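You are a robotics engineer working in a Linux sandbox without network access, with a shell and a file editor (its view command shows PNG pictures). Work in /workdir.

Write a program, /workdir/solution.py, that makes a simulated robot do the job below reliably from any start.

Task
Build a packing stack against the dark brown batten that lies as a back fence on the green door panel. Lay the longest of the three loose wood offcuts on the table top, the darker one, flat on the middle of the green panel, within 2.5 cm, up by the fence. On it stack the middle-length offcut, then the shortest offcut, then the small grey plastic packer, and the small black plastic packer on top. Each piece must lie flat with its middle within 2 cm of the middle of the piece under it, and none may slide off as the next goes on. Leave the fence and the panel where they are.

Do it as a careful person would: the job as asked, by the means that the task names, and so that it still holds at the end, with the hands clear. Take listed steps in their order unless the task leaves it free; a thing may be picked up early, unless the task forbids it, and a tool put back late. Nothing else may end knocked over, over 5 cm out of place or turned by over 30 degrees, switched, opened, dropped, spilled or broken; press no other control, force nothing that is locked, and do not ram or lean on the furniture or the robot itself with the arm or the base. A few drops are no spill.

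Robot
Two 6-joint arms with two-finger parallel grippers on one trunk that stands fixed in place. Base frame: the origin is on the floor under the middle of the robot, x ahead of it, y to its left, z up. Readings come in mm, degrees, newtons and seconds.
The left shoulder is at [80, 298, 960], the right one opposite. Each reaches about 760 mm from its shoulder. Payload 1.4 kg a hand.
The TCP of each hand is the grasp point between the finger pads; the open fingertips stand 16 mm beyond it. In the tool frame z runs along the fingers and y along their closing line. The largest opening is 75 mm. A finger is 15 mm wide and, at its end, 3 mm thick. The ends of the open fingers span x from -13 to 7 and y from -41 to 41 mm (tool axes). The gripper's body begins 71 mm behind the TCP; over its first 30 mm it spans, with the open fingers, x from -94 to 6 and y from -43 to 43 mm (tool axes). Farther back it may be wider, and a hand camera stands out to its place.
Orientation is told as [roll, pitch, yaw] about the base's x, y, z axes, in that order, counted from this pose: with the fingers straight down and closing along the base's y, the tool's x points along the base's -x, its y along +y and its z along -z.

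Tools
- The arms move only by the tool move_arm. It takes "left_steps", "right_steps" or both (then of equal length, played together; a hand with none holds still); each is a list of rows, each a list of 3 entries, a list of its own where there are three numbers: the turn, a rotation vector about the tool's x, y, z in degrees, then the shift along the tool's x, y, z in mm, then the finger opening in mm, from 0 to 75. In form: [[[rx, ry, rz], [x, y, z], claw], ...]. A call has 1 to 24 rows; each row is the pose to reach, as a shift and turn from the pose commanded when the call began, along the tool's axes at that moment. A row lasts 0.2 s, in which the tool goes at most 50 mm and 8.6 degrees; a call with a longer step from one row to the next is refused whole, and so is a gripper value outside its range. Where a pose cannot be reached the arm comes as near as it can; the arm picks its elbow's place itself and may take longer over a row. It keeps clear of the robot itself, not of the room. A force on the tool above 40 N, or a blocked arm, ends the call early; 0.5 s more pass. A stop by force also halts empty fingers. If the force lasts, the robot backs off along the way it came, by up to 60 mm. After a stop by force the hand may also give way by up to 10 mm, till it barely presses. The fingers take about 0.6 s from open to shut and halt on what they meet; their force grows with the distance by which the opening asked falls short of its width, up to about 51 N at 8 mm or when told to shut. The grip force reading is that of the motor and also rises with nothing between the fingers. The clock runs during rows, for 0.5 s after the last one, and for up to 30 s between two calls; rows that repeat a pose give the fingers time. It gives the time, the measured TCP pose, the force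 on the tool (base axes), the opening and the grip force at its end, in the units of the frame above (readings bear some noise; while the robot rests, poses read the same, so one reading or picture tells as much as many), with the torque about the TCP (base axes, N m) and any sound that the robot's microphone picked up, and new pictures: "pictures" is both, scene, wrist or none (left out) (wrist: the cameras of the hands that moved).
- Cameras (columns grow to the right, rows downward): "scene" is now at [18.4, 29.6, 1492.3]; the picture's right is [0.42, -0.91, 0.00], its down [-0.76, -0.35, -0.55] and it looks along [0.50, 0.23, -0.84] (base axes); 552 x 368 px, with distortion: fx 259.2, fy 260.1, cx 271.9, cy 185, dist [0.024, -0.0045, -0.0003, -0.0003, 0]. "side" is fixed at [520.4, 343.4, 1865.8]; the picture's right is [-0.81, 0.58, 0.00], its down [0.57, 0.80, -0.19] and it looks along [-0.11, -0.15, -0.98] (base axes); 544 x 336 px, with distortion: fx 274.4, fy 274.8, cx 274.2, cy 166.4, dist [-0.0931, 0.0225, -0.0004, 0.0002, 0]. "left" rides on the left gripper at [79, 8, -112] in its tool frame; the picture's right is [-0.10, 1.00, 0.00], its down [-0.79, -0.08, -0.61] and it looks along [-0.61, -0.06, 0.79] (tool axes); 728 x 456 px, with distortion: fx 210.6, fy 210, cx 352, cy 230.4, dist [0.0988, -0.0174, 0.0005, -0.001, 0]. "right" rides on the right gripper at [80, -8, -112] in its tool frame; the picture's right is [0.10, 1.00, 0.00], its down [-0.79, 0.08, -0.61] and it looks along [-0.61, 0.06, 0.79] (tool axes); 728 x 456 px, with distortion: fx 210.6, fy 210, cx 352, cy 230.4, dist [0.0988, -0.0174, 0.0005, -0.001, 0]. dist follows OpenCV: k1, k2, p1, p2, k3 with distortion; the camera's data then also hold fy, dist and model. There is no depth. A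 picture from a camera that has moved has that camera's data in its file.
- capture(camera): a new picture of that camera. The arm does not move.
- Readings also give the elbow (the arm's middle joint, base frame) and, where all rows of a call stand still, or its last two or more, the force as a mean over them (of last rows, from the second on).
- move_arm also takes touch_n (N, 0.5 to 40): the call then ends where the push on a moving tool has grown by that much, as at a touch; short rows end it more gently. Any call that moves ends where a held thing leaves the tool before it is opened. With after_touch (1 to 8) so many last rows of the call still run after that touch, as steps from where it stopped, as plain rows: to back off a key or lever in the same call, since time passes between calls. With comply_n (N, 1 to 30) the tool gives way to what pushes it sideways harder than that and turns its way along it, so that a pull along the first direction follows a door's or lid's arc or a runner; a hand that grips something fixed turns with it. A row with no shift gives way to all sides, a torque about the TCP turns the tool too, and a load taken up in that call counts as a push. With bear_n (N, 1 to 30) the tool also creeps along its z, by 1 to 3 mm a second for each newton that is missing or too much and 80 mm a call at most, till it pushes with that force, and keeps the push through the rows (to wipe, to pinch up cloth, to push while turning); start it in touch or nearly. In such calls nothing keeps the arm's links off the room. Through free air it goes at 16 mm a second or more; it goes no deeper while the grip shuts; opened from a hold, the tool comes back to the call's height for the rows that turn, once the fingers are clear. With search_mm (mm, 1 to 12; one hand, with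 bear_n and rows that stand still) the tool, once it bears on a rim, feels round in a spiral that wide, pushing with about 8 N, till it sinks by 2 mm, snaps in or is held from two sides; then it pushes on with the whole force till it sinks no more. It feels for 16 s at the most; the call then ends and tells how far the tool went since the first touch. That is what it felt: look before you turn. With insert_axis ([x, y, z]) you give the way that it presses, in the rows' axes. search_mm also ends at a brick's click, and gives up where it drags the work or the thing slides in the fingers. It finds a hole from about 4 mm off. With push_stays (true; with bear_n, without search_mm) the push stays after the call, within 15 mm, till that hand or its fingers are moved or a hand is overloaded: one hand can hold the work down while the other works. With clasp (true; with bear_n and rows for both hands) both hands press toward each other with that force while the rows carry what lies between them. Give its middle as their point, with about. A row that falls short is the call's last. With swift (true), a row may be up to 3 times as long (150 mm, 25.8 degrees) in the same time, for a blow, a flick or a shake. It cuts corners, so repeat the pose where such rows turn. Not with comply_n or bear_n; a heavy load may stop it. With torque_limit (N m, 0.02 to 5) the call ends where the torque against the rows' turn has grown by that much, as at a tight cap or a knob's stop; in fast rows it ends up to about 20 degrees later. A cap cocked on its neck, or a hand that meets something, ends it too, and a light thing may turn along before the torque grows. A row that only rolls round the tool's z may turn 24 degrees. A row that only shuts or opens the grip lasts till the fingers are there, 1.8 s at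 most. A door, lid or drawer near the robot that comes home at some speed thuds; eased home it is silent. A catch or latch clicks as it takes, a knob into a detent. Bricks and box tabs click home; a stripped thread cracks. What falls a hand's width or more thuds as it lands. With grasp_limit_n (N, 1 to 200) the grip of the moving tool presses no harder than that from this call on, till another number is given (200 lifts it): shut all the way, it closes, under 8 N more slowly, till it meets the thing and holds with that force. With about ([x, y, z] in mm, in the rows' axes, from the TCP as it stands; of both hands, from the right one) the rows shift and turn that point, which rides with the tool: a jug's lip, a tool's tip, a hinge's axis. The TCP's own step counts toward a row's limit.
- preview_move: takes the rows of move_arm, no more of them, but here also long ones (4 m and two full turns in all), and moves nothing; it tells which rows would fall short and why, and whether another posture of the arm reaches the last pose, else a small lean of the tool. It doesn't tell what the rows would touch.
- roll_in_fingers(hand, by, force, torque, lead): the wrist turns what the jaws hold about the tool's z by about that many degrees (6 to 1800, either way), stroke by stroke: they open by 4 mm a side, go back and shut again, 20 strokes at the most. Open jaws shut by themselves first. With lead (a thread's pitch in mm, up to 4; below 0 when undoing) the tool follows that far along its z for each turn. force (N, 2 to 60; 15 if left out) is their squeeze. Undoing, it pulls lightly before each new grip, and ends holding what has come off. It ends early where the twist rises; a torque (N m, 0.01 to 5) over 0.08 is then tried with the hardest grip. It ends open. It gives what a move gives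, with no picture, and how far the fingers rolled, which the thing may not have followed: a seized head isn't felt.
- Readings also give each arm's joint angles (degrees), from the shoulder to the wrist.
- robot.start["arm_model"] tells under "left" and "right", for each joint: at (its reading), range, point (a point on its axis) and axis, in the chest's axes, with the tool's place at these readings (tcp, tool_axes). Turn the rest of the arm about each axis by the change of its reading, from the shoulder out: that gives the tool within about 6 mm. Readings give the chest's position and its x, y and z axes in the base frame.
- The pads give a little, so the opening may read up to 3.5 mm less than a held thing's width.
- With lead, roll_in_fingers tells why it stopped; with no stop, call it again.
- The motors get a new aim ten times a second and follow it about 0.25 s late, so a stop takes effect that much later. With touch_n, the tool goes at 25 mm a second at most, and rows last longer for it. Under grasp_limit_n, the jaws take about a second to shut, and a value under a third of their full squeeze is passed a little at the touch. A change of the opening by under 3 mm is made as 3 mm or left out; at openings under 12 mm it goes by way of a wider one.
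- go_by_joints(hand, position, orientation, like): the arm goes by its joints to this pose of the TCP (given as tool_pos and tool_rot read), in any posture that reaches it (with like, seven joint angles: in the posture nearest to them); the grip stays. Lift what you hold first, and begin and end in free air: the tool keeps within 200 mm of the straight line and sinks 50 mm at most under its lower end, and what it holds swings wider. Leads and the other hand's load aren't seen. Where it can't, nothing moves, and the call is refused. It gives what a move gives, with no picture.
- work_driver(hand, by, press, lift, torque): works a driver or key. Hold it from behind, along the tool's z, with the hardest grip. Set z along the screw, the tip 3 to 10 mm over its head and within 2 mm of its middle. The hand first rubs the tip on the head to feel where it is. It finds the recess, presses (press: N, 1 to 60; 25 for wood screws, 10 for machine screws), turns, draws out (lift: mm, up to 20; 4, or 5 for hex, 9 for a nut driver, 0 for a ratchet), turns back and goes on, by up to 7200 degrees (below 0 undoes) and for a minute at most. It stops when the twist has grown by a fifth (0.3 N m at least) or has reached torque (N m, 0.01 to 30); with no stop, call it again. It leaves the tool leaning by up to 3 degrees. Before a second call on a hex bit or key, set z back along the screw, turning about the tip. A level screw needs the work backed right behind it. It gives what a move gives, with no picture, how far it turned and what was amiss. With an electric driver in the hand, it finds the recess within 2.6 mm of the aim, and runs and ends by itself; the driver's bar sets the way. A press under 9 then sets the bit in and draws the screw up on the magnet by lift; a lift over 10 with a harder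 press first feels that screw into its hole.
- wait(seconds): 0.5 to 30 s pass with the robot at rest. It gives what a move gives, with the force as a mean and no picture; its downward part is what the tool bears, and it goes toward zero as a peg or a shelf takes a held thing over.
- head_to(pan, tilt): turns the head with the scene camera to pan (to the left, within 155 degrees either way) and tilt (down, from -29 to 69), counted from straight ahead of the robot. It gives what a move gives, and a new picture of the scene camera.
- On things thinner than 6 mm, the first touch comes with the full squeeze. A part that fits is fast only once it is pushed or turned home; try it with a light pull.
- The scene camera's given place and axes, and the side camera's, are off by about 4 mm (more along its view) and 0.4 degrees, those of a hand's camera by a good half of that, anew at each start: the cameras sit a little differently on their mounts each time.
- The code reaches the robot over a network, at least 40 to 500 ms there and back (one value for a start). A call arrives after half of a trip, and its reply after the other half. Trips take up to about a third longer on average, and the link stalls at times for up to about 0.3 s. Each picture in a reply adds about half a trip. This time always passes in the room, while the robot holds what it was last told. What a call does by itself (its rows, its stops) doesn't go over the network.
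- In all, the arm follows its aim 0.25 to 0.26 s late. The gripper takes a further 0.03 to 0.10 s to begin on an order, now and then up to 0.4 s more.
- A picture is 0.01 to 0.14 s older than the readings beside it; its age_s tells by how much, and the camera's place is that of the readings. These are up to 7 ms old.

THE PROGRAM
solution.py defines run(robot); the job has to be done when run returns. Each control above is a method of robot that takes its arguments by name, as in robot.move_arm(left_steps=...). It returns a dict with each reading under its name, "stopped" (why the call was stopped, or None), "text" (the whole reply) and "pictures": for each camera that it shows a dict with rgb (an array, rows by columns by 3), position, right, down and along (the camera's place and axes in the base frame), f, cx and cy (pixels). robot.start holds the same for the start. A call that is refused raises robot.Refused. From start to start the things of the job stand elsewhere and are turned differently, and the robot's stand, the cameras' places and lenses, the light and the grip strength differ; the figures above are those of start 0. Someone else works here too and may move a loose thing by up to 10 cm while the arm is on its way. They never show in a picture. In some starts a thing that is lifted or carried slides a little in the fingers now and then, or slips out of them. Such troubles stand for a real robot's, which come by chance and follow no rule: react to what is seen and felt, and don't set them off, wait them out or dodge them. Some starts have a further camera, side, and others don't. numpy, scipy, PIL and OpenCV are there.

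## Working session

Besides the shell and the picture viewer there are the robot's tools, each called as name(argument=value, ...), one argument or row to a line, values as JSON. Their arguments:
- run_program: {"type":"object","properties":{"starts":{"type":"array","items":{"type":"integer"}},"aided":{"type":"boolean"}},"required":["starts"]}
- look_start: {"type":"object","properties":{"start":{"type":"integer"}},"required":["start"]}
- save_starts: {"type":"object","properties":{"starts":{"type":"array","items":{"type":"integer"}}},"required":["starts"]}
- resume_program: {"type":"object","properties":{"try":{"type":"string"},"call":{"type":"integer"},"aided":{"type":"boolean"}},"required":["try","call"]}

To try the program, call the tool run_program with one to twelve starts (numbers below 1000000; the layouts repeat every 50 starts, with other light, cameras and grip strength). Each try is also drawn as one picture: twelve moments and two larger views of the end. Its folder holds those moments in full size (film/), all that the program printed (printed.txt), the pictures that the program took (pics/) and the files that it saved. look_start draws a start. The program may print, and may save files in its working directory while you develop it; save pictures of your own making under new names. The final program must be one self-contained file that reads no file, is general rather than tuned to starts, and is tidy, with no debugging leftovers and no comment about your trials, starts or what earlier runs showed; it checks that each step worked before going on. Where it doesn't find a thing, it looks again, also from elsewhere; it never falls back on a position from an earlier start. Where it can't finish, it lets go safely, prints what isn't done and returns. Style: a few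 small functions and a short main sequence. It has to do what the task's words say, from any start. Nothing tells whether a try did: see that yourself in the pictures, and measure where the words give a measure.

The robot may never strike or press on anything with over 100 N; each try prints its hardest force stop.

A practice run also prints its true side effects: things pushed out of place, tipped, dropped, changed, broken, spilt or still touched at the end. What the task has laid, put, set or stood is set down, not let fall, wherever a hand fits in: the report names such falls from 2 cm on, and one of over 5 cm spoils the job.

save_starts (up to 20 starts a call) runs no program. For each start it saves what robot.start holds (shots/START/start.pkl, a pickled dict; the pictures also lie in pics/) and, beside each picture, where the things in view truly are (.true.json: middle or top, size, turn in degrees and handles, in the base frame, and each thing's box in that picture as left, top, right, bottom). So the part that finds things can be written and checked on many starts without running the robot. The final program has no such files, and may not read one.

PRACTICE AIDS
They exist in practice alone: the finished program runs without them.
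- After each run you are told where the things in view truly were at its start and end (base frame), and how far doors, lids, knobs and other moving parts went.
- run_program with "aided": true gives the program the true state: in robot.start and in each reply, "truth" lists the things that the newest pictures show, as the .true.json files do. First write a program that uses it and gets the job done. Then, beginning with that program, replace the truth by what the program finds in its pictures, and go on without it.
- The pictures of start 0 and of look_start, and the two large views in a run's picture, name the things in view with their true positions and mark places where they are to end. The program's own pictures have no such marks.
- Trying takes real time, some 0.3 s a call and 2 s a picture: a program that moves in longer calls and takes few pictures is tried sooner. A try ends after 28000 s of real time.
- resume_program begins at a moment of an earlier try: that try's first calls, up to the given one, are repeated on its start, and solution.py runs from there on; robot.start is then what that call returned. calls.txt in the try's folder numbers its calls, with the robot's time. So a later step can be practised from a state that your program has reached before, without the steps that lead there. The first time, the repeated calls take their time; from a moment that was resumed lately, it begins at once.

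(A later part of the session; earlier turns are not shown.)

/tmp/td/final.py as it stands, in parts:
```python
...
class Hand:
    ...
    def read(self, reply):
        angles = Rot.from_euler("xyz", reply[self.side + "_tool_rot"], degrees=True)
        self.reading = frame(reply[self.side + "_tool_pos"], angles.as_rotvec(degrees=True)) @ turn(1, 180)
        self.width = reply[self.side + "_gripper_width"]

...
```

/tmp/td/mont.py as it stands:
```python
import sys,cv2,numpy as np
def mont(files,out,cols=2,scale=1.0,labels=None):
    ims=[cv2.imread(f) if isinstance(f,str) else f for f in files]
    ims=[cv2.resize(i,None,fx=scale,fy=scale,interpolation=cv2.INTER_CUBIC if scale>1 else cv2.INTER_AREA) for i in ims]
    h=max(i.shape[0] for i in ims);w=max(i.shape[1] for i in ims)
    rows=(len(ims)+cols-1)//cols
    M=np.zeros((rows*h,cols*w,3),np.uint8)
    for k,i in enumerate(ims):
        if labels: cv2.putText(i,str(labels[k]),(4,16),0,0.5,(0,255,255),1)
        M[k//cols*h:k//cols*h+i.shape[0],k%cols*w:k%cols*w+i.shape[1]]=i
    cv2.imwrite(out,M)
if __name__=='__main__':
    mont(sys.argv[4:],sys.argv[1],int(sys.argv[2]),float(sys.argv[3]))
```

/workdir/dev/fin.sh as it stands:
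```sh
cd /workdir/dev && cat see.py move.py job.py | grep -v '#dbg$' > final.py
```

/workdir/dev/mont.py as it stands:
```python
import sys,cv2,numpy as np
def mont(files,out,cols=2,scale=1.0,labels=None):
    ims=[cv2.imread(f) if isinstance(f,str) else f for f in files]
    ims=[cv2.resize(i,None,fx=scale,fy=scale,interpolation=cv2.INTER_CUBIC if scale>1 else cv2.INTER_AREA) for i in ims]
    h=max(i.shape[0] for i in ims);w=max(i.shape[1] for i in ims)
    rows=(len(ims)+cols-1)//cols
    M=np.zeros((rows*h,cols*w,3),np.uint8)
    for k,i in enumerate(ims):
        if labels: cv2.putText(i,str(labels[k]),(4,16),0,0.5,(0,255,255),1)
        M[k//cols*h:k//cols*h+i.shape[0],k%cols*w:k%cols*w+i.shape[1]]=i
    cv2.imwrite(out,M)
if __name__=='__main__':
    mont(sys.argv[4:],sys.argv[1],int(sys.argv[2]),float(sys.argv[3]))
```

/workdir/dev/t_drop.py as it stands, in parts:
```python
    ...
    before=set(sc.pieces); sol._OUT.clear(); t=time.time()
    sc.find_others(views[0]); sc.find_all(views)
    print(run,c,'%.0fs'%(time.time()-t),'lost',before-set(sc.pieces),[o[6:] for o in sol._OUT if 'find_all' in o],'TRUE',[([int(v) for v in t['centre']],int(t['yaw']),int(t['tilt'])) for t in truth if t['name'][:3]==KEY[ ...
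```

run_program(
  starts=[44,94,144,194,37,87],
  aided=true,
)

```text
start 44: the program ran to its end; ended at 528 s after 234 calls; force stops 0; side effects: none; picture: runs/027_start44/film.png
truly, at the start (base frame, mm): oak offcut middle [421.0, 287.0, 809.0], turned -90.0 degrees; small door middle [622.0, 33.0, 808.0], turned -89.0 degrees; plywood offcut middle [522.0, 295.0, 809.0], turned -90.0 degrees; pine offcut middle [395.0, -149.0, 809.0], turned -90.0 degrees; packer middle [579.0, -310.0, 805.0], turned -90.0 degrees; packer middle [572.0, -190.0, 805.0], turned -90.0 degrees; sanding block middle [500.0, -445.0, 815.0], turned -160.0 degrees; old batten middle [683.0, 34.0, 833.0], turned -89.0 degrees
truly, at the end (base frame, mm): oak offcut middle [629.0, 30.0, 825.0], turned -89.0 degrees; small door middle [622.0, 33.0, 808.0], turned -89.0 degrees; plywood offcut middle [630.0, 34.0, 844.0], turned -88.0 degrees; pine offcut middle [631.0, 35.0, 863.0], turned -88.0 degrees; packer middle [632.0, 35.0, 878.0], turned -62.0 degrees; packer middle [632.0, 34.0, 888.0], turned -63.0 degrees
truly, parts that move: second old screw head turns from 0 (shut) to 360 (open) degrees: 0 at the start, 0 to 0 on the way, 0 at the end; first old screw head turns from 0 (shut) to 360 (open) degrees: 0 at the start, 0 to 0 on the way, 0 at the end
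The stack is built.

start 94: the program ran to its end; ended at 600 s after 272 calls; force stops 0; side effects: none; picture: runs/027_start94/film.png
truly, at the start (base frame, mm): oak offcut middle [421.0, 287.0, 809.0], turned -90.0 degrees; small door middle [622.0, 33.0, 808.0], turned -89.0 degrees; plywood offcut middle [522.0, 295.0, 809.0], turned -90.0 degrees; pine offcut middle [395.0, -149.0, 809.0], turned -90.0 degrees; packer middle [579.0, -310.0, 805.0], turned -90.0 degrees; packer middle [572.0, -190.0, 805.0], turned -90.0 degrees; sanding block middle [500.0, -445.0, 815.0], turned -160.0 degrees; old batten middle [683.0, 34.0, 833.0], turned -89.0 degrees
truly, at the end (base frame, mm): oak offcut middle [626.0, 31.0, 825.0], turned -89.0 degrees; small door middle [622.0, 33.0, 808.0], turned -89.0 degrees; plywood offcut middle [622.0, 31.0, 844.0], turned -88.0 degrees; pine offcut middle [615.0, 29.0, 863.0], turned -88.0 degrees; packer middle [616.0, 28.0, 878.0], turned -87.0 degrees; packer middle [620.0, 28.0, 888.0], turned -88.0 degrees
truly, parts that move: second old screw head turns from 0 (shut) to 360 (open) degrees: 0 at the start, 0 to 0 on the way, 0 at the end; first old screw head turns from 0 (shut) to 360 (open) degrees: -0 at the start, -0 to -0 on the way, -0 at the end
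the short offcut is not seen where it should be
The stack is built.

start 144: the program ran to its end; ended at 481 s after 236 calls; force stops 0; side effects: none; picture: runs/027_start144/film.png
truly, at the start (base frame, mm): oak offcut middle [421.0, 287.0, 809.0], turned -90.0 degrees; small door middle [622.0, 33.0, 808.0], turned -89.0 degrees; plywood offcut middle [522.0, 295.0, 809.0], turned -90.0 degrees; pine offcut middle [395.0, -149.0, 809.0], turned -90.0 degrees; packer middle [579.0, -310.0, 805.0], turned -90.0 degrees; packer middle [572.0, -190.0, 805.0], turned -90.0 degrees; sanding block middle [500.0, -445.0, 815.0], turned -160.0 degrees; old batten middle [683.0, 34.0, 833.0], turned -89.0 degrees
truly, at the end (base frame, mm): oak offcut middle [620.0, 32.0, 825.0], turned -89.0 degrees; small door middle [622.0, 33.0, 808.0], turned -89.0 degrees; plywood offcut middle [618.0, 31.0, 844.0], turned -91.0 degrees; pine offcut middle [613.0, 34.0, 863.0], turned -88.0 degrees; packer middle [616.0, 34.0, 878.0], turned -90.0 degrees; packer middle [611.0, 34.0, 888.0], turned -95.0 degrees
truly, parts that move: second old screw head turns from 0 (shut) to 360 (open) degrees: 0 at the start, 0 to 0 on the way, -0 at the end; first old screw head turns from 0 (shut) to 360 (open) degrees: -0 at the start, -0 to -0 on the way, -0 at the end
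The stack is built.

start 194: the program ran to its end; ended at 476 s after 242 calls; force stops 0; side effects: none; picture: runs/027_start194/film.png
truly, at the start (base frame, mm): oak offcut middle [421.0, 287.0, 809.0], turned -90.0 degrees; small door middle [622.0, 33.0, 808.0], turned -89.0 degrees; plywood offcut middle [522.0, 295.0, 809.0], turned -90.0 degrees; pine offcut middle [395.0, -149.0, 809.0], turned -90.0 degrees; packer middle [579.0, -310.0, 805.0], turned -90.0 degrees; packer middle [572.0, -190.0, 805.0], turned -90.0 degrees; old batten middle [683.0, 34.0, 833.0], turned -89.0 degrees; sanding block middle [500.0, -445.0, 815.0], turned -160.0 degrees
truly, at the end (base frame, mm): oak offcut middle [621.0, 28.0, 825.0], turned 91.0 degrees; small door middle [622.0, 33.0, 808.0], turned -89.0 degrees; plywood offcut middle [617.0, 29.0, 844.0], turned -88.0 degrees; pine offcut middle [620.0, 28.0, 863.0], turned -86.0 degrees; packer middle [621.0, 24.0, 878.0], turned -87.0 degrees; packer middle [623.0, 23.0, 888.0], turned -86.0 degrees
truly, parts that move: first old screw head turns from 0 (shut) to 360 (open) degrees: 0 at the start, 0 to 0 on the way, 0 at the end; second old screw head turns from 0 (shut) to 360 (open) degrees: 0 at the start, 0 to 0 on the way, 0 at the end
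The stack is built.

start 37: the program ran to its end; ended at 553 s after 254 calls; force stops 0; side effects: none; picture: runs/027_start37/film.png
truly, at the start (base frame, mm): oak offcut middle [445.0, 479.0, 809.0], turned -90.0 degrees; small door middle [500.0, 114.0, 808.0], turned -102.0 degrees; plywood offcut middle [659.0, 380.0, 809.0], turned -90.0 degrees; pine offcut middle [348.0, 5.0, 809.0], turned -90.0 degrees; packer middle [527.0, -190.0, 805.0], turned -90.0 degrees; packer middle [576.0, -230.0, 805.0], turned -90.0 degrees; old batten middle [560.0, 101.0, 833.0], turned -102.0 degrees; sanding block middle [400.0, -324.0, 815.0], turned -160.0 degrees
truly, at the end (base frame, mm): oak offcut middle [502.0, 112.0, 825.0], turned 78.0 degrees; small door middle [500.0, 114.0, 808.0], turned -102.0 degrees; plywood offcut middle [501.0, 110.0, 844.0], turned 78.0 degrees; pine offcut middle [501.0, 110.0, 863.0], turned 78.0 degrees; packer middle [502.0, 110.0, 878.0], turned -102.0 degrees; packer middle [503.0, 107.0, 888.0], turned -103.0 degrees; sanding block middle [400.0, -324.0, 815.0], turned -160.0 degrees
truly, parts that move: first old screw head turns from 0 (shut) to 360 (open) degrees: -0 at the start, -0 to -0 on the way, -0 at the end; second old screw head turns from 0 (shut) to 360 (open) degrees: -0 at the start, -0 to -0 on the way, -0 at the end
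the middle offcut is not seen where it should be
the short offcut is not seen where it should be
The stack is built.

start 87: the program ran to its end; ended at 520 s after 232 calls; force stops 0; side effects: none; picture: runs/027_start87/film.png
truly, at the start (base frame, mm): oak offcut middle [445.0, 479.0, 809.0], turned -90.0 degrees; small door middle [500.0, 114.0, 808.0], turned -102.0 degrees; plywood offcut middle [659.0, 380.0, 809.0], turned -90.0 degrees; pine offcut middle [348.0, 5.0, 809.0], turned -90.0 degrees; packer middle [527.0, -190.0, 805.0], turned -90.0 degrees; packer middle [576.0, -230.0, 805.0], turned -90.0 degrees; old batten middle [560.0, 101.0, 833.0], turned -102.0 degrees; sanding block middle [400.0, -324.0, 815.0], turned -160.0 degrees
truly, at the end (base frame, mm): oak offcut middle [502.0, 111.0, 825.0], turned 78.0 degrees; small door middle [500.0, 114.0, 808.0], turned -102.0 degrees; plywood offcut middle [501.0, 110.0, 844.0], turned 79.0 degrees; pine offcut middle [505.0, 115.0, 863.0], turned 79.0 degrees; packer middle [506.0, 116.0, 878.0], turned -100.0 degrees; packer middle [505.0, 117.0, 888.0], turned -100.0 degrees; sanding block middle [400.0, -324.0, 815.0], turned -160.0 degrees
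truly, parts that move: first old screw head turns from 0 (shut) to 360 (open) degrees: -0 at the start, -0 to -0 on the way, 0 at the end; second old screw head turns from 0 (shut) to 360 (open) degrees: -0 at the start, -0 to -0 on the way, 0 at the end
the middle offcut is not seen where it should be
The stack is built.
```

```bash
cd /workdir/dev; cat d0.txt d1.txt | sed -E 's/018_start//; s/lost set\(\) //; s/find_all //g' | cut -c1-175; pgrep -f t_drop; grep -l Traceback ../runs/027*/notes.txt; grep -hE "find_all middle|TROUBLE" ../runs/027_start37/notes.txt ../runs/027_start87/notes.txt
```

```text
51 58 11s ['long offcut [300.7 145.8 809.5] 94.18 0.00 1.39'] TRUE [([305, 150, 809], -86, 0)]
51 269 9s ['black packer [ 596.9 -152.6  805. ] 141.22 0.00 1.39'] TRUE [([446, -120, 878], -90, 0), ([586, -245, 833], -90, 1)]
52 160 10s ['short offcut [ 371.  -212.5  809.5] 35.68 0.00 1.37'] TRUE [([364, -213, 820], -145, 11)]
54 84 11s ['middle offcut [604.1 355.5 809.5] 93.66 0.00 1.20'] TRUE [([595, 351, 809], -87, 0)]
54 198 30s ['middle offcut [423.7  16.1 844.5] 106.95 0.00 1.62'] TRUE [([413, 16, 844], 107, 0)]
54 796 26s ['black packer [496.4 -91.6 856. ] 106.65 0.00 1.30'] TRUE [([411, 15, 878], -74, 0), ([556, -271, 830], -91, 0), ([483, -89, 857], -74, 3)]
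55 140 13s ['middle offcut [558.5 216.3 809.5] 80.90 0.00 1.24'] TRUE [([555, 206, 809], -99, 0)]
55 277 48s ['grey packer [582.3 -37.6 813.5] 31.37 12.56 1.03'] TRUE [([542, -347, 832], -90, 0), ([646, -260, 805], -90, 0), ([580, -48, 814], -149, 13)]
57 54 76s ['long offcut [520.2 -14.1 825.5] 58.81 0.00 0.79'] TRUE [([373, 252, 838], -90, 0), ([522, -14, 825], -121, 180)]
57 201 9s ['short offcut [ 505.2 -190.9  809.5] 65.06 0.00 1.91'] TRUE [([342, -405, 837], -90, 0)]
59 211 61s ['grey packer [502.7 -32.  856. ] 82.70 0.00 1.33'] TRUE [([495, -33, 857], -98, 1), ([554, -178, 805], -90, 0)]
61 85 44s ['middle offcut [444.3 394.6 809.5] 94.55 0.00 1.40'] TRUE [([441, 389, 809], -85, 0)]
61 260 87s ['black packer [471.7 -19.6 856. ] 98.30 0.00 1.20'] TRUE [([422, -3, 878], -89, 0), ([532, -211, 832], -92, 0), ([420, -3, 878], -92, 0), ([468, -23, 858], -82, 17
64 50 17s ['long offcut [398.7  24.3 809.5] 161.20 0.00 1.35'] TRUE [([284, 215, 839], -90, 0), ([393, 26, 809], -18, 0)]
64 208 16s ['grey packer [ 381.9 -189.9  821. ] 11.19 0.00 1.20'] TRUE [([444, -396, 834], -90, 0), ([605, -241, 805], -90, 0), ([377, -190, 821], -168, 180)]
66 243 51s ['grey packer [498.8  28.7 856. ] 8.34 0.00 1.16'] TRUE [([529, -300, 831], -91, 0), ([663, -287, 805], -90, 0), ([495, 36, 856], -171, 0)]
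73 53 11s ['long offcut [422.7 161.8 809.5] 100.13 0.00 1.46'] TRUE [([423, 157, 809], -80, 0)]
73 261 47s ['black packer [ 510.8 -258.5  821. ] 123.87 0.00 1.18'] TRUE [([448, -130, 878], 141, 0), ([506, -476, 832], -90, 0), ([507, -261, 821], -57, 0)]
51 203 45s ['grey packer [ 399.2 -290.   805. ] 163.14 0.00 0.84'] TRUE [([576, -410, 835], -90, 1), ([587, -245, 805], -90, 0), ([403, -298, 805], 178, 0)]
52 92 11s ['middle offcut [549.1 256.8 809.5] 85.84 0.00 1.20'] TRUE [([546, 256, 809], -95, 0)]
52 278 50s ['black packer [ 451.4 -206.7  814. ] 61.15 13.84 1.17'] TRUE [([378, -92, 878], -179, 0), ([542, -316, 832], -91, 0), ([445, -209, 814], -120, 13)]
54 162 18s ['short offcut [ 467.9 -123.5  838.6] 92.27 22.50 1.40'] TRUE [([331, -258, 838], -90, 0), ([456, -123, 838], -87, 24)]
54 606 21s lost {'long offcut'} ['middle offcut [514.1 201.6 809.5] 135.84 0.00 1.41', 'long offcut [414.4 202.  809.5] 23.29 0.00 0'] TRUE [([504, 199, 809], -45, 0)]
55 55 31s ['long offcut [412.3  27.2 820.9] 2.85 13.81 1.32'] TRUE [([410, 17, 821], 3, 14)]
55 216 10s ['short offcut [ 433.7 -370.7  809.5] 89.52 0.00 2.02'] TRUE [([433, -383, 809], -90, 0)]
55 357 51s ['black packer [ 450.2 -116.3  855.3] 20.26 0.00 1.20'] TRUE [([404, -102, 878], -160, 0), ([548, -254, 834], -92, 0), ([402, -99, 878], -156, 0), ([447, -125, 855]
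57 127 64s ['middle offcut [563.3 214.8 809.5] 83.93 0.00 1.16'] TRUE [([563, 215, 809], -96, 0)]
59 108 9s ['middle offcut [547.1 344.4 809.5] 92.37 0.00 1.38'] TRUE [([540, 341, 809], -88, 0)]
59 283 26s ['black packer [503.1 -26.  856. ] 77.10 0.00 1.38'] TRUE [([448, 45, 878], -106, 0), ([551, -178, 832], -90, 0), ([495, -28, 856], -103, 0)]
61 156 10s ['short offcut [ 361.9 -275.5  809.5] 91.95 0.00 1.90'] TRUE [([360, -277, 809], -88, 0)]
61 378 10s ['grey packer [259.8 -16.7 805. ] 104.70 0.00 1.74'] TRUE [([258, -20, 805], -75, 0), ([469, -23, 856], -84, 180)]
64 146 17s ['short offcut [ 364.  -170.   825.5] 177.68 0.00 1.51'] TRUE [([326, -355, 839], -90, 0), ([359, -169, 825], 177, 0)]
66 157 10s ['short offcut [ 381.4 -215.6  809.5] 83.37 0.00 1.64'] TRUE [([379, -207, 809], -97, 0)]
66 351 57s ['black packer [878.1 328.  805. ] 81.76 0.00 1.01'] TRUE [([489, 79, 878], -171, 0), ([521, -281, 831], -91, 0), ([499, 48, 834], -169, 90)]
73 202 44s ['grey packer [ 447.3 -222.9  821. ] 0.41 0.00 0.99'] TRUE [([547, -359, 831], -90, 0), ([506, -476, 805], -90, 0), ([444, -226, 821], -179, 0)]
[17 48] find_all middle offcut [383.  523.1 809.5] 89.29 0.00 0.96
[51 140] TROUBLE the middle offcut is not seen where it should be 
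[69 190] find_all middle offcut [656.  378.  809.5] 89.98 0.00 1.02
[125 301] TROUBLE the short offcut is not seen where it should be 
[17 50] find_all middle offcut [382.  537.  809.5] 89.49 0.00 0.91
[53 146] TROUBLE the middle offcut is not seen where it should be 
[71 200] find_all middle offcut [660.3 390.  809.5] 90.45 0.00 1.01
```

```bash
cd /workdir/dev; sh fin.sh; cp final.py /workdir/solution.py; cd /workdir; grep -cE "dbg|note\(|truth|open\(|pickle|_tb" solution.py; awk 'length($0)>120' solution.py | wc -l; python -c "import ast;ast.parse(open('solution.py').read())"; md5sum solution.py; diff dev/bak_025/final.py solution.py | grep -c '^>'
```

```text
0
0
a1a164797e26a886052796b510a98648  solution.py
37
```

run_program(
  starts=[47,48,49,85,86,88,90,91,92,95,137,244],
  aided=false,
)

```text
start 47: the program ran to its end; ended at 692 s after 267 calls; force stops 0; side effects: none; picture: runs/028_start47/film.png
truly, at the start (base frame, mm): oak offcut middle [370.0, 470.0, 809.0], turned -90.0 degrees; small door middle [392.0, 129.0, 808.0], turned 178.0 degrees; plywood offcut middle [572.0, 448.0, 809.0], turned -90.0 degrees; pine offcut middle [406.0, -146.0, 809.0], turned -90.0 degrees; packer middle [486.0, -182.0, 805.0], turned -90.0 degrees; packer middle [642.0, -166.0, 805.0], turned -90.0 degrees; second old screw head middle [290.0, 72.0, 851.0], turned to 0.0 degrees (shut 0.0, open 360.0); old batten middle [390.0, 68.0, 833.0], turned 178.0 degrees; sanding block middle [400.0, -330.0, 815.0], turned -160.0 degrees
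truly, at the end (base frame, mm): oak offcut middle [388.0, 126.0, 825.0], turned 177.0 degrees; small door middle [392.0, 129.0, 808.0], turned 178.0 degrees; plywood offcut middle [388.0, 126.0, 844.0], turned -3.0 degrees; pine offcut middle [388.0, 127.0, 863.0], turned -2.0 degrees; packer middle [390.0, 126.0, 878.0], turned 177.0 degrees; packer middle [391.0, 125.0, 888.0], turned 174.0 degrees; sanding block middle [400.0, -330.0, 815.0], turned -160.0 degrees
truly, parts that move: second old screw head turns from 0 (shut) to 360 (open) degrees: 0 at the start, 0 to 0 on the way, 0 at the end; first old screw head turns from 0 (shut) to 360 (open) degrees: 0 at the start, 0 to 0 on the way, 0 at the end
the left arm: stopped in row 11 (left hand): the held thing left the tool; the commanded pose is now the measured one
the long offcut is not seen where it should be
The stack is built.

start 48: the program ran to its end; ended at 444 s after 217 calls; force stops 0; side effects: none; picture: runs/028_start48/film.png
truly, at the start (base frame, mm): oak offcut middle [501.0, 364.0, 809.0], turned -90.0 degrees; small door middle [449.0, 32.0, 808.0], turned 7.0 degrees; plywood offcut middle [634.0, 329.0, 809.0], turned -90.0 degrees; pine offcut middle [298.0, -227.0, 809.0], turned -90.0 degrees; packer middle [401.0, -254.0, 805.0], turned -90.0 degrees; packer middle [677.0, -181.0, 805.0], turned -90.0 degrees; first old screw head middle [343.0, 81.0, 851.0], turned to 0.0 degrees (shut 0.0, open 360.0); old batten middle [442.0, 92.0, 833.0], turned 7.0 degrees; sanding block middle [400.0, -412.0, 815.0], turned -160.0 degrees
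truly, at the end (base frame, mm): oak offcut middle [447.0, 37.0, 825.0], turned -174.0 degrees; small door middle [449.0, 32.0, 808.0], turned 7.0 degrees; plywood offcut middle [449.0, 36.0, 844.0], turned -174.0 degrees; pine offcut middle [442.0, 31.0, 863.0], turned -173.0 degrees; packer middle [443.0, 32.0, 878.0], turned -173.0 degrees; packer middle [441.0, 31.0, 888.0], turned -174.0 degrees; sanding block middle [400.0, -412.0, 815.0], turned -160.0 degrees
truly, parts that move: first old screw head turns from 0 (shut) to 360 (open) degrees: 0 at the start, 0 to 0 on the way, 0 at the end; second old screw head turns from 0 (shut) to 360 (open) degrees: 0 at the start, 0 to 0 on the way, 0 at the end
The stack is built.

start 49: the program ran to its end; ended at 581 s after 234 calls; force stops 0; side effects: none; picture: runs/028_start49/film.png
truly, at the start (base frame, mm): oak offcut middle [454.0, 422.0, 809.0], turned -90.0 degrees; small door middle [409.0, 119.0, 808.0], turned -34.0 degrees; plywood offcut middle [609.0, 459.0, 809.0], turned -90.0 degrees; pine offcut middle [368.0, -170.0, 809.0], turned -90.0 degrees; packer middle [447.0, -155.0, 805.0], turned -90.0 degrees; packer middle [608.0, -138.0, 805.0], turned -90.0 degrees; first old screw head middle [360.0, 225.0, 851.0], turned to -0.0 degrees (shut 0.0, open 360.0); old batten middle [443.0, 170.0, 833.0], turned -34.0 degrees; sanding block middle [400.0, -333.0, 815.0], turned -160.0 degrees
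truly, at the end (base frame, mm): oak offcut middle [409.0, 123.0, 825.0], turned 146.0 degrees; small door middle [409.0, 119.0, 808.0], turned -34.0 degrees; plywood offcut middle [407.0, 123.0, 844.0], turned -34.0 degrees; pine offcut middle [410.0, 123.0, 863.0], turned -34.0 degrees; packer middle [413.0, 123.0, 878.0], turned -33.0 degrees; packer middle [411.0, 121.0, 888.0], turned -36.0 degrees; sanding block middle [400.0, -333.0, 815.0], turned -160.0 degrees; old batten middle [443.0, 170.0, 833.0], turned -34.0 degrees
truly, parts that move: first old screw head turns from 0 (shut) to 360 (open) degrees: -0 at the start, -0 to -0 on the way, 0 at the end; second old screw head turns from 0 (shut) to 360 (open) degrees: -0 at the start, -0 to -0 on the way, 0 at the end
the middle offcut is not seen where it should be
The stack is built.

start 85: the program ran to its end; ended at 423 s after 203 calls; force stops 0; side effects: none; picture: runs/028_start85/film.png
truly, at the start (base frame, mm): oak offcut middle [361.0, 248.0, 809.0], turned -90.0 degrees; small door middle [454.0, -75.0, 808.0], turned 111.0 degrees; plywood offcut middle [579.0, 236.0, 809.0], turned -90.0 degrees; pine offcut middle [481.0, -334.0, 809.0], turned -90.0 degrees; packer middle [586.0, -358.0, 805.0], turned -90.0 degrees; packer middle [648.0, -464.0, 805.0], turned -90.0 degrees; second old screw head middle [362.0, -3.0, 851.0], turned to -0.0 degrees (shut 0.0, open 360.0); first old screw head middle [432.0, -190.0, 851.0], turned to -0.0 degrees (shut 0.0, open 360.0); old batten middle [397.0, -97.0, 833.0], turned 111.0 degrees; sanding block middle [450.0, -546.0, 815.0], turned -160.0 degrees
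truly, at the end (base frame, mm): oak offcut middle [452.0, -77.0, 825.0], turned -70.0 degrees; small door middle [454.0, -75.0, 808.0], turned 111.0 degrees; plywood offcut middle [450.0, -75.0, 844.0], turned -70.0 degrees; pine offcut middle [448.0, -73.0, 863.0], turned -70.0 degrees; packer middle [447.0, -73.0, 878.0], turned -69.0 degrees; packer middle [446.0, -72.0, 888.0], turned -69.0 degrees; first old screw head middle [432.0, -190.0, 851.0], turned to 0.0 degrees (shut 0.0, open 360.0)
truly, parts that move: second old screw head turns from 0 (shut) to 360 (open) degrees: -0 at the start, -0 to -0 on the way, 0 at the end; first old screw head turns from 0 (shut) to 360 (open) degrees: -0 at the start, -0 to -0 on the way, 0 at the end
The stack is built.

start 86: the program ran to its end; ended at 419 s after 206 calls; force stops 0; side effects: none; picture: runs/028_start86/film.png
truly, at the start (base frame, mm): oak offcut middle [345.0, 158.0, 809.0], turned -90.0 degrees; small door middle [470.0, -132.0, 808.0], turned 56.0 degrees; plywood offcut middle [401.0, 164.0, 809.0], turned -90.0 degrees; pine offcut middle [306.0, -424.0, 809.0], turned -90.0 degrees; packer middle [528.0, -412.0, 805.0], turned -90.0 degrees; packer middle [696.0, -309.0, 805.0], turned -90.0 degrees; first old screw head middle [363.0, -181.0, 851.0], turned to 0.0 degrees (shut 0.0, open 360.0); old batten middle [419.0, -98.0, 833.0], turned 56.0 degrees; second old screw head middle [476.0, -15.0, 851.0], turned to 0.0 degrees (shut 0.0, open 360.0); sanding block middle [400.0, -592.0, 815.0], turned -160.0 degrees
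truly, at the end (base frame, mm): oak offcut middle [467.0, -131.0, 825.0], turned -124.0 degrees; small door middle [470.0, -132.0, 808.0], turned 56.0 degrees; plywood offcut middle [466.0, -133.0, 844.0], turned -123.0 degrees; pine offcut middle [464.0, -135.0, 863.0], turned 57.0 degrees; packer middle [462.0, -134.0, 878.0], turned -123.0 degrees; packer middle [461.0, -133.0, 888.0], turned -122.0 degrees
truly, parts that move: first old screw head turns from 0 (shut) to 360 (open) degrees: 0 at the start, 0 to 0 on the way, 0 at the end; second old screw head turns from 0 (shut) to 360 (open) degrees: 0 at the start, 0 to 0 on the way, 0 at the end
The stack is built.

start 88: the program ran to its end; ended at 516 s after 226 calls; force stops 0; side effects: none; picture: runs/028_start88/film.png
truly, at the start (base frame, mm): oak offcut middle [384.0, 337.0, 809.0], turned -90.0 degrees; small door middle [397.0, 84.0, 808.0], turned 165.0 degrees; plywood offcut middle [587.0, 352.0, 809.0], turned -90.0 degrees; pine offcut middle [254.0, -212.0, 809.0], turned -90.0 degrees; packer middle [461.0, -258.0, 805.0], turned -90.0 degrees; packer middle [620.0, -255.0, 805.0], turned -90.0 degrees; second old screw head middle [285.0, 51.0, 851.0], turned to -0.0 degrees (shut 0.0, open 360.0); old batten middle [381.0, 25.0, 833.0], turned 165.0 degrees; sanding block middle [350.0, -384.0, 815.0], turned -160.0 degrees; pot of worktop oil middle [650.0, 0.0, 833.0], turned -90.0 degrees; paint pot middle [680.0, 220.0, 833.0], turned -90.0 degrees
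truly, at the end (base frame, mm): oak offcut middle [397.0, 80.0, 825.0], turned -16.0 degrees; small door middle [397.0, 84.0, 808.0], turned 165.0 degrees; plywood offcut middle [397.0, 79.0, 844.0], turned -17.0 degrees; pine offcut middle [397.0, 80.0, 863.0], turned -17.0 degrees; packer middle [395.0, 77.0, 878.0], turned -18.0 degrees; packer middle [396.0, 74.0, 888.0], turned 163.0 degrees; sanding block middle [350.0, -384.0, 815.0], turned -160.0 degrees
truly, parts that move: second old screw head turns from 0 (shut) to 360 (open) degrees: -0 at the start, -0 to -0 on the way, -0 at the end; first old screw head turns from 0 (shut) to 360 (open) degrees: -0 at the start, -0 to -0 on the way, -0 at the end
the long offcut is not seen where it should be
The stack is built.

start 90: the program ran to its end; ended at 502 s after 231 calls; force stops 0; side effects: none; picture: runs/028_start90/film.png
truly, at the start (base frame, mm): oak offcut middle [443.0, 359.0, 809.0], turned -90.0 degrees; small door middle [510.0, 19.0, 808.0], turned -160.0 degrees; plywood offcut middle [581.0, 355.0, 809.0], turned -90.0 degrees; pine offcut middle [412.0, -214.0, 809.0], turned -90.0 degrees; packer middle [598.0, -228.0, 805.0], turned -90.0 degrees; packer middle [654.0, -363.0, 805.0], turned -90.0 degrees; old batten middle [530.0, -38.0, 833.0], turned -160.0 degrees; sanding block middle [418.0, -460.0, 815.0], turned -160.0 degrees
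truly, at the end (base frame, mm): oak offcut middle [509.0, 16.0, 825.0], turned -161.0 degrees; small door middle [510.0, 19.0, 808.0], turned -160.0 degrees; plywood offcut middle [510.0, 15.0, 844.0], turned -161.0 degrees; pine offcut middle [510.0, 16.0, 863.0], turned -162.0 degrees; packer middle [511.0, 17.0, 878.0], turned -162.0 degrees; packer middle [511.0, 19.0, 888.0], turned 18.0 degrees
truly, parts that move: second old screw head turns from 0 (shut) to 360 (open) degrees: -0 at the start, -0 to -0 on the way, -0 at the end; first old screw head turns from 0 (shut) to 360 (open) degrees: -0 at the start, -0 to -0 on the way, -0 at the end
the long offcut is not seen where it should be
The stack is built.

start 91: the program ran to its end; ended at 441 s after 208 calls; force stops 0; side effects: spilled 11 ml or g; something was spilt; picture: runs/028_start91/film.png
truly, at the start (base frame, mm): oak offcut middle [341.0, 398.0, 809.0], turned -90.0 degrees; small door middle [467.0, 160.0, 808.0], turned -3.0 degrees; plywood offcut middle [555.0, 363.0, 809.0], turned -90.0 degrees; pine offcut middle [349.0, -195.0, 809.0], turned -90.0 degrees; packer middle [425.0, -86.0, 805.0], turned -90.0 degrees; packer middle [682.0, -167.0, 805.0], turned -90.0 degrees; first old screw head middle [370.0, 225.0, 851.0], turned to 0.0 degrees (shut 0.0, open 360.0); old batten middle [470.0, 221.0, 833.0], turned -3.0 degrees; sanding block middle [400.0, -344.0, 815.0], turned -160.0 degrees; paint pot middle [730.0, 170.0, 833.0], turned -90.0 degrees
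truly, at the end (base frame, mm): oak offcut middle [466.0, 162.0, 825.0], turned 177.0 degrees; small door middle [467.0, 160.0, 808.0], turned -3.0 degrees; plywood offcut middle [464.0, 161.0, 844.0], turned -3.0 degrees; pine offcut middle [464.0, 163.0, 863.0], turned -3.0 degrees; packer middle [463.0, 164.0, 878.0], turned -3.0 degrees; packer middle [462.0, 166.0, 888.0], turned -3.0 degrees; sanding block middle [400.0, -344.0, 815.0], turned -160.0 degrees; old batten middle [470.0, 221.0, 833.0], turned -3.0 degrees
truly, parts that move: first old screw head turns from 0 (shut) to 360 (open) degrees: 0 at the start, 0 to 0 on the way, -0 at the end; second old screw head turns from 0 (shut) to 360 (open) degrees: 0 at the start, 0 to 0 on the way, -0 at the end
The stack is built.

start 92: the program ran to its end; ended at 521 s after 224 calls; force stops 0; side effects: none; picture: runs/028_start92/film.png
truly, at the start (base frame, mm): oak offcut middle [455.0, 226.0, 809.0], turned -90.0 degrees; small door middle [470.0, -178.0, 808.0], turned -7.0 degrees; plywood offcut middle [572.0, 140.0, 809.0], turned -90.0 degrees; pine offcut middle [432.0, -422.0, 809.0], turned -90.0 degrees; packer middle [494.0, -354.0, 805.0], turned -90.0 degrees; packer middle [719.0, -396.0, 805.0], turned -90.0 degrees; first old screw head middle [378.0, -105.0, 851.0], turned to 0.0 degrees (shut 0.0, open 360.0); old batten middle [477.0, -118.0, 833.0], turned -7.0 degrees; sanding block middle [400.0, -585.0, 815.0], turned -160.0 degrees
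truly, at the end (base frame, mm): oak offcut middle [468.0, -175.0, 825.0], turned -6.0 degrees; small door middle [470.0, -178.0, 808.0], turned -7.0 degrees; plywood offcut middle [469.0, -174.0, 844.0], turned -5.0 degrees; pine offcut middle [467.0, -173.0, 863.0], turned -5.0 degrees; packer middle [468.0, -173.0, 878.0], turned 175.0 degrees; packer middle [468.0, -174.0, 888.0], turned 175.0 degrees
truly, parts that move: first old screw head turns from 0 (shut) to 360 (open) degrees: 0 at the start, 0 to 0 on the way, -0 at the end; second old screw head turns from 0 (shut) to 360 (open) degrees: 0 at the start, 0 to 0 on the way, -0 at the end
the long offcut is not seen where it should be
The stack is built.

start 95: the program ran to its end; ended at 507 s after 228 calls; force stops 0; side effects: none; picture: runs/028_start95/film.png
truly, at the start (base frame, mm): oak offcut middle [478.0, 397.0, 809.0], turned -90.0 degrees; small door middle [500.0, 98.0, 808.0], turned 32.0 degrees; plywood offcut middle [638.0, 385.0, 809.0], turned -90.0 degrees; pine offcut middle [457.0, -217.0, 809.0], turned -90.0 degrees; packer middle [576.0, -218.0, 805.0], turned -90.0 degrees; packer middle [752.0, -187.0, 805.0], turned -90.0 degrees; first old screw head middle [383.0, 97.0, 851.0], turned to 0.0 degrees (shut 0.0, open 360.0); old batten middle [468.0, 150.0, 833.0], turned 32.0 degrees; sanding block middle [450.0, -386.0, 815.0], turned -160.0 degrees
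truly, at the end (base frame, mm): oak offcut middle [497.0, 100.0, 825.0], turned -149.0 degrees; small door middle [500.0, 98.0, 808.0], turned 32.0 degrees; plywood offcut middle [495.0, 99.0, 844.0], turned -149.0 degrees; pine offcut middle [496.0, 100.0, 863.0], turned -148.0 degrees; packer middle [498.0, 100.0, 878.0], turned -148.0 degrees; packer middle [498.0, 101.0, 888.0], turned -147.0 degrees
truly, parts that move: first old screw head turns from 0 (shut) to 360 (open) degrees: 0 at the start, 0 to 0 on the way, -0 at the end; second old screw head turns from 0 (shut) to 360 (open) degrees: 0 at the start, 0 to 0 on the way, -0 at the end
The stack is built.

start 137: the program ran to its end; ended at 513 s after 230 calls; force stops 0; side effects: none; picture: runs/028_start137/film.png
truly, at the start (base frame, mm): oak offcut middle [445.0, 479.0, 809.0], turned -90.0 degrees; small door middle [500.0, 114.0, 808.0], turned -102.0 degrees; plywood offcut middle [659.0, 380.0, 809.0], turned -90.0 degrees; pine offcut middle [348.0, 5.0, 809.0], turned -90.0 degrees; packer middle [527.0, -190.0, 805.0], turned -90.0 degrees; packer middle [576.0, -230.0, 805.0], turned -90.0 degrees; old batten middle [560.0, 101.0, 833.0], turned -102.0 degrees; sanding block middle [400.0, -324.0, 815.0], turned -160.0 degrees; paint pot middle [730.0, 170.0, 833.0], turned -90.0 degrees
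truly, at the end (base frame, mm): oak offcut middle [503.0, 114.0, 825.0], turned -102.0 degrees; small door middle [500.0, 114.0, 808.0], turned -102.0 degrees; plywood offcut middle [503.0, 114.0, 844.0], turned 77.0 degrees; pine offcut middle [503.0, 117.0, 863.0], turned 78.0 degrees; packer middle [503.0, 120.0, 878.0], turned -103.0 degrees; packer middle [499.0, 119.0, 888.0], turned -102.0 degrees; sanding block middle [400.0, -324.0, 815.0], turned -160.0 degrees
truly, parts that move: first old screw head turns from 0 (shut) to 360 (open) degrees: -0 at the start, -0 to -0 on the way, -0 at the end; second old screw head turns from 0 (shut) to 360 (open) degrees: -0 at the start, -0 to -0 on the way, -0 at the end
the middle offcut is not seen where it should be
The stack is built.

start 244: the program ran to its end; ended at 595 s after 276 calls; force stops 0; side effects: none; picture: runs/028_start244/film.png
truly, at the start (base frame, mm): oak offcut middle [421.0, 287.0, 809.0], turned -90.0 degrees; small door middle [622.0, 33.0, 808.0], turned -89.0 degrees; plywood offcut middle [522.0, 295.0, 809.0], turned -90.0 degrees; pine offcut middle [395.0, -149.0, 809.0], turned -90.0 degrees; packer middle [579.0, -310.0, 805.0], turned -90.0 degrees; packer middle [572.0, -190.0, 805.0], turned -90.0 degrees; sanding block middle [500.0, -445.0, 815.0], turned -160.0 degrees; old batten middle [683.0, 34.0, 833.0], turned -89.0 degrees
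truly, at the end (base frame, mm): oak offcut middle [629.0, 31.0, 825.0], turned -89.0 degrees; small door middle [622.0, 33.0, 808.0], turned -89.0 degrees; plywood offcut middle [626.0, 31.0, 844.0], turned -88.0 degrees; pine offcut middle [624.0, 31.0, 863.0], turned -85.0 degrees; packer middle [628.0, 30.0, 878.0], turned -86.0 degrees; packer middle [626.0, 30.0, 888.0], turned -87.0 degrees
truly, parts that move: second old screw head turns from 0 (shut) to 360 (open) degrees: 0 at the start, 0 to 0 on the way, -0 at the end; first old screw head turns from 0 (shut) to 360 (open) degrees: -0 at the start, -0 to -0 on the way, -0 at the end
the fingers do not get down beside the grey packer
The stack is built.
```

```bash
cd /workdir/runs/028_start91; ls film; ls pics | grep png | sort -n | tr '\n' ' ' | sed 's/.png//g'; cat printed.txt | head
```

```text
00_0s.png
01_13s.png
02_46s.png
03_98s.png
04_121s.png
05_143s.png
06_181s.png
07_221s.png
08_266s.png
09_316s.png
10_398s.png
11_441s.png
000_left 000_right 000_scene 000_side 007_scene 009_left 012_left 018_right 020_right 026_left 028_left 032_left 038_left 042_left 048_left 057_left 062_left 067_left 074_left 083_left 087_left 091_left 098_left 102_left 104_left 109_left 116_left 120_left 126_left 137_left 140_left 143_left 147_left 153_left 156_left 160_left 168_left 174_right 178_right 185_right 191_left 194_left 202_left 207_left 211_left 216_left 224_left 228_scene 230_left 232_left 237_right 239_right The stack is built.
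```

View /workdir/runs/028_start91/film.png

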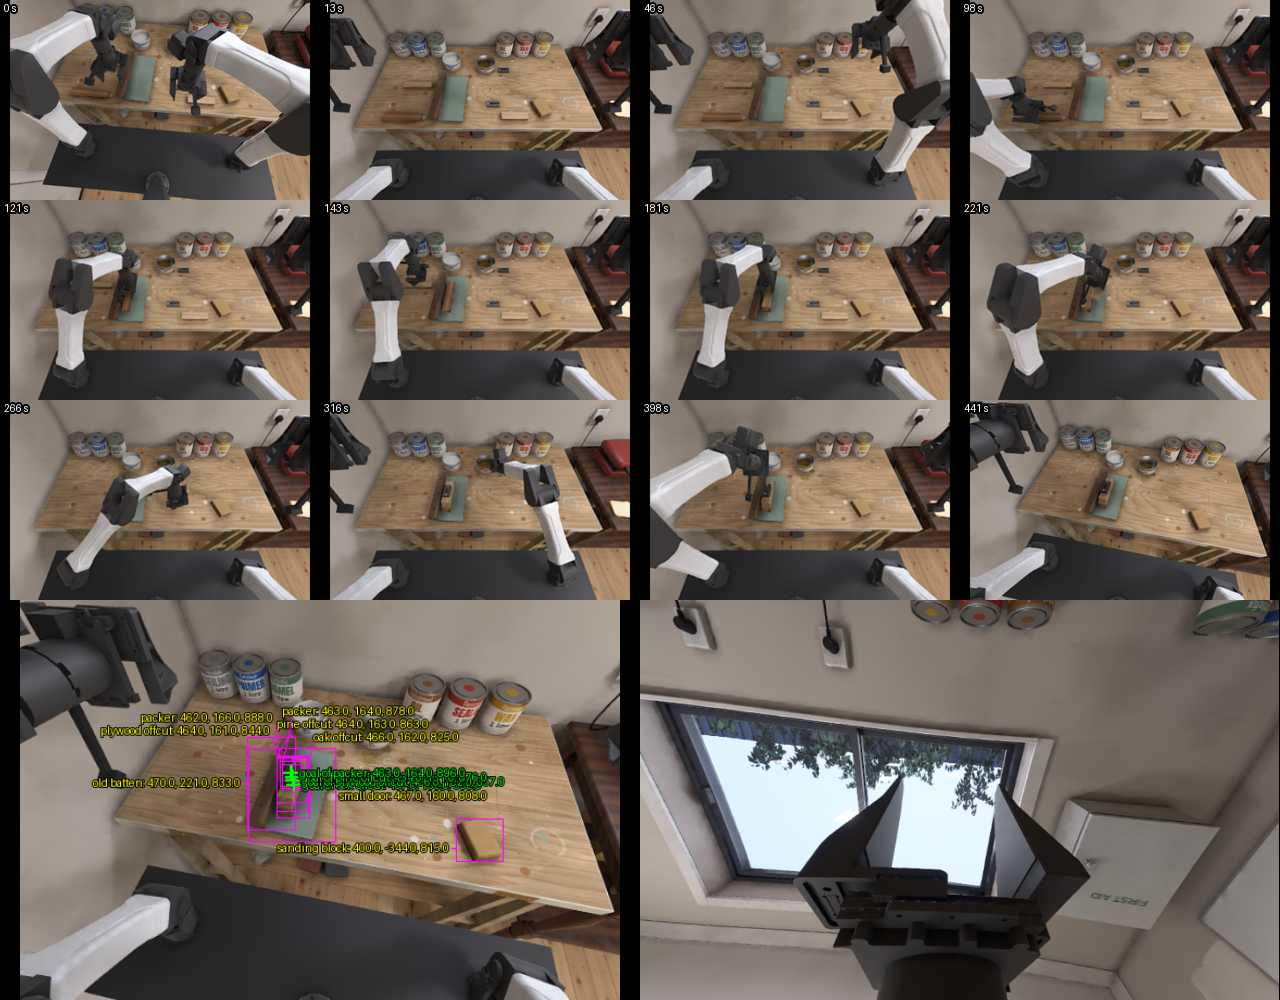

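```bash
cd /workdir/dev; export OMP_NUM_THREADS=1 OPENBLAS_NUM_THREADS=1; python - <<'E'
import cv2
from mont import mont
R='/workdir/runs/028_start91/'
ims=[cv2.imread(R+'pics/%s.png'%n) for n in ('174_right','178_right','185_right')]
for f in ('08_266s','09_316s','10_398s'):
    im=cv2.imread(R+'film/%s.png'%f); h,w=im.shape[:2]; ims.append(cv2.resize(im[int(.12*h):int(.52*h),int(.33*w):int(.73*w)],(728,456),interpolation=cv2.INTER_CUBIC))
mont(ims,'/workdir/v/b.png',3,.65,[174,178,185,266,316,398])
E
sed -n '150,166p' /workdir/runs/028_start91/calls.txt | tr '\n' ';'
```

```text
150 316.1 s capture;151 319.5 s move_arm;152 321.8 s move_arm;153 327.1 s move_arm;154 328.3 s move_arm;155 329.6 s move_arm;156 332.3 s move_arm;157 332.6 s capture;158 337.0 s move_arm;159 341.8 s move_arm;160 347.4 s move_arm;161 348.9 s move_arm;162 349.1 s capture;163 352.2 s move_arm;164 353.4 s move_arm;165 353.6 s capture;166 356.2 s move_arm;
```

View /workdir/v/b.png

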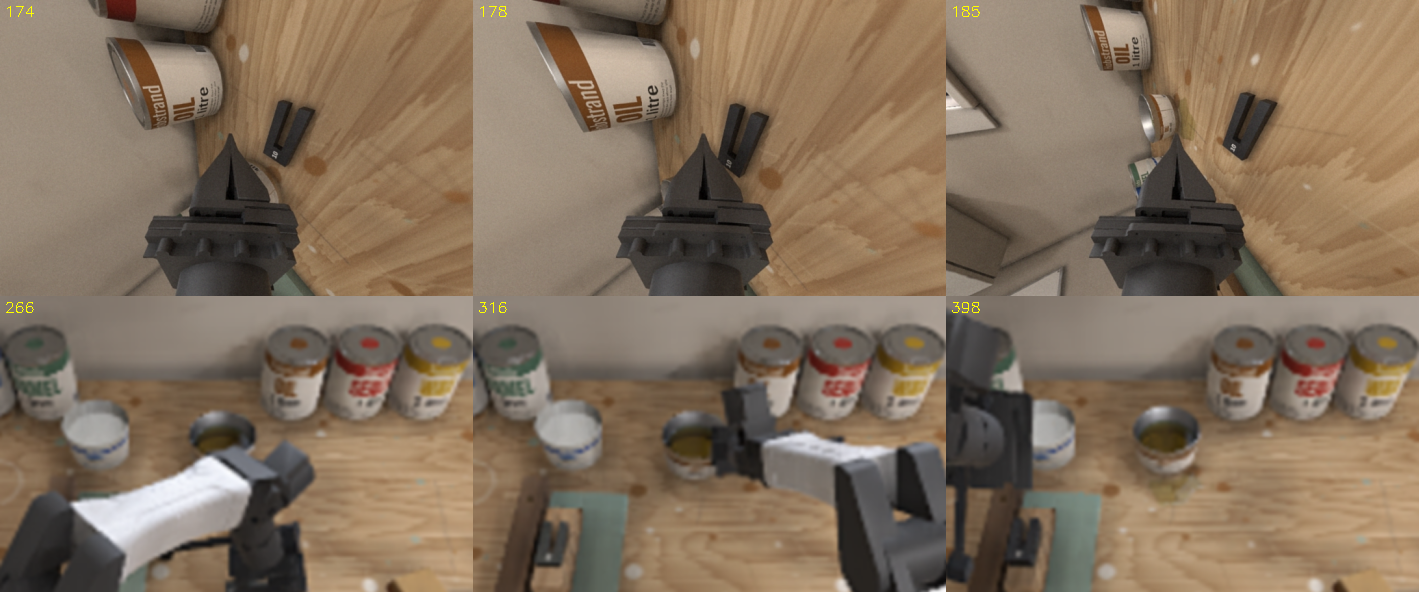

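```bash
cd /workdir; md5sum solution.py dev/final.py; ls dev; ls; wc -l dev/see.py dev/move.py dev/job.py
```

```text
a1a164797e26a886052796b510a98648  solution.py
a1a164797e26a886052796b510a98648  dev/final.py
arm.py
bak_023
bak_025
calls.py
cam.py
ctx.sh
d0.txt
d1.txt
drop.py
e.py
ed.py
exp1.py
exp2.py
exp3.py
exp4.py
exp5.py
exp_base.py
fa.py
fin.sh
final.py
job.py
job_v1.py
job_v2.py
job_v3.py
kin.py
landed.py
lay.py
loc.py
margins.py
mk.sh
mont.py
move.py
move_v1.py
offs.py
r1.txt
replay.py
res.py
see.py
see_old.py
see_v1.py
see_v3.py
sh.py
slips.py
snap.py
sol.py
summ.py
t37.py
t37b.py
t44.py
t_col.py
t_crop.py
t_drop.py
t_err.py
t_far.py
t_far2.py
t_find.py
t_fric.py
t_hook.py
t_laid.py
t_load.py
t_loc.py
t_map.py
t_mount.py
t_pan.py
t_plan.py
t_reach.py
t_sc.py
t_see.py
t_slide.py
t_surv.py
t_tmp.py
t_under.py
t_under2.py
tail.py
dev
pics
runs
shots
solution.py
start0
v
  427 dev/see.py
  156 dev/move.py
  681 dev/job.py
 1264 total
```

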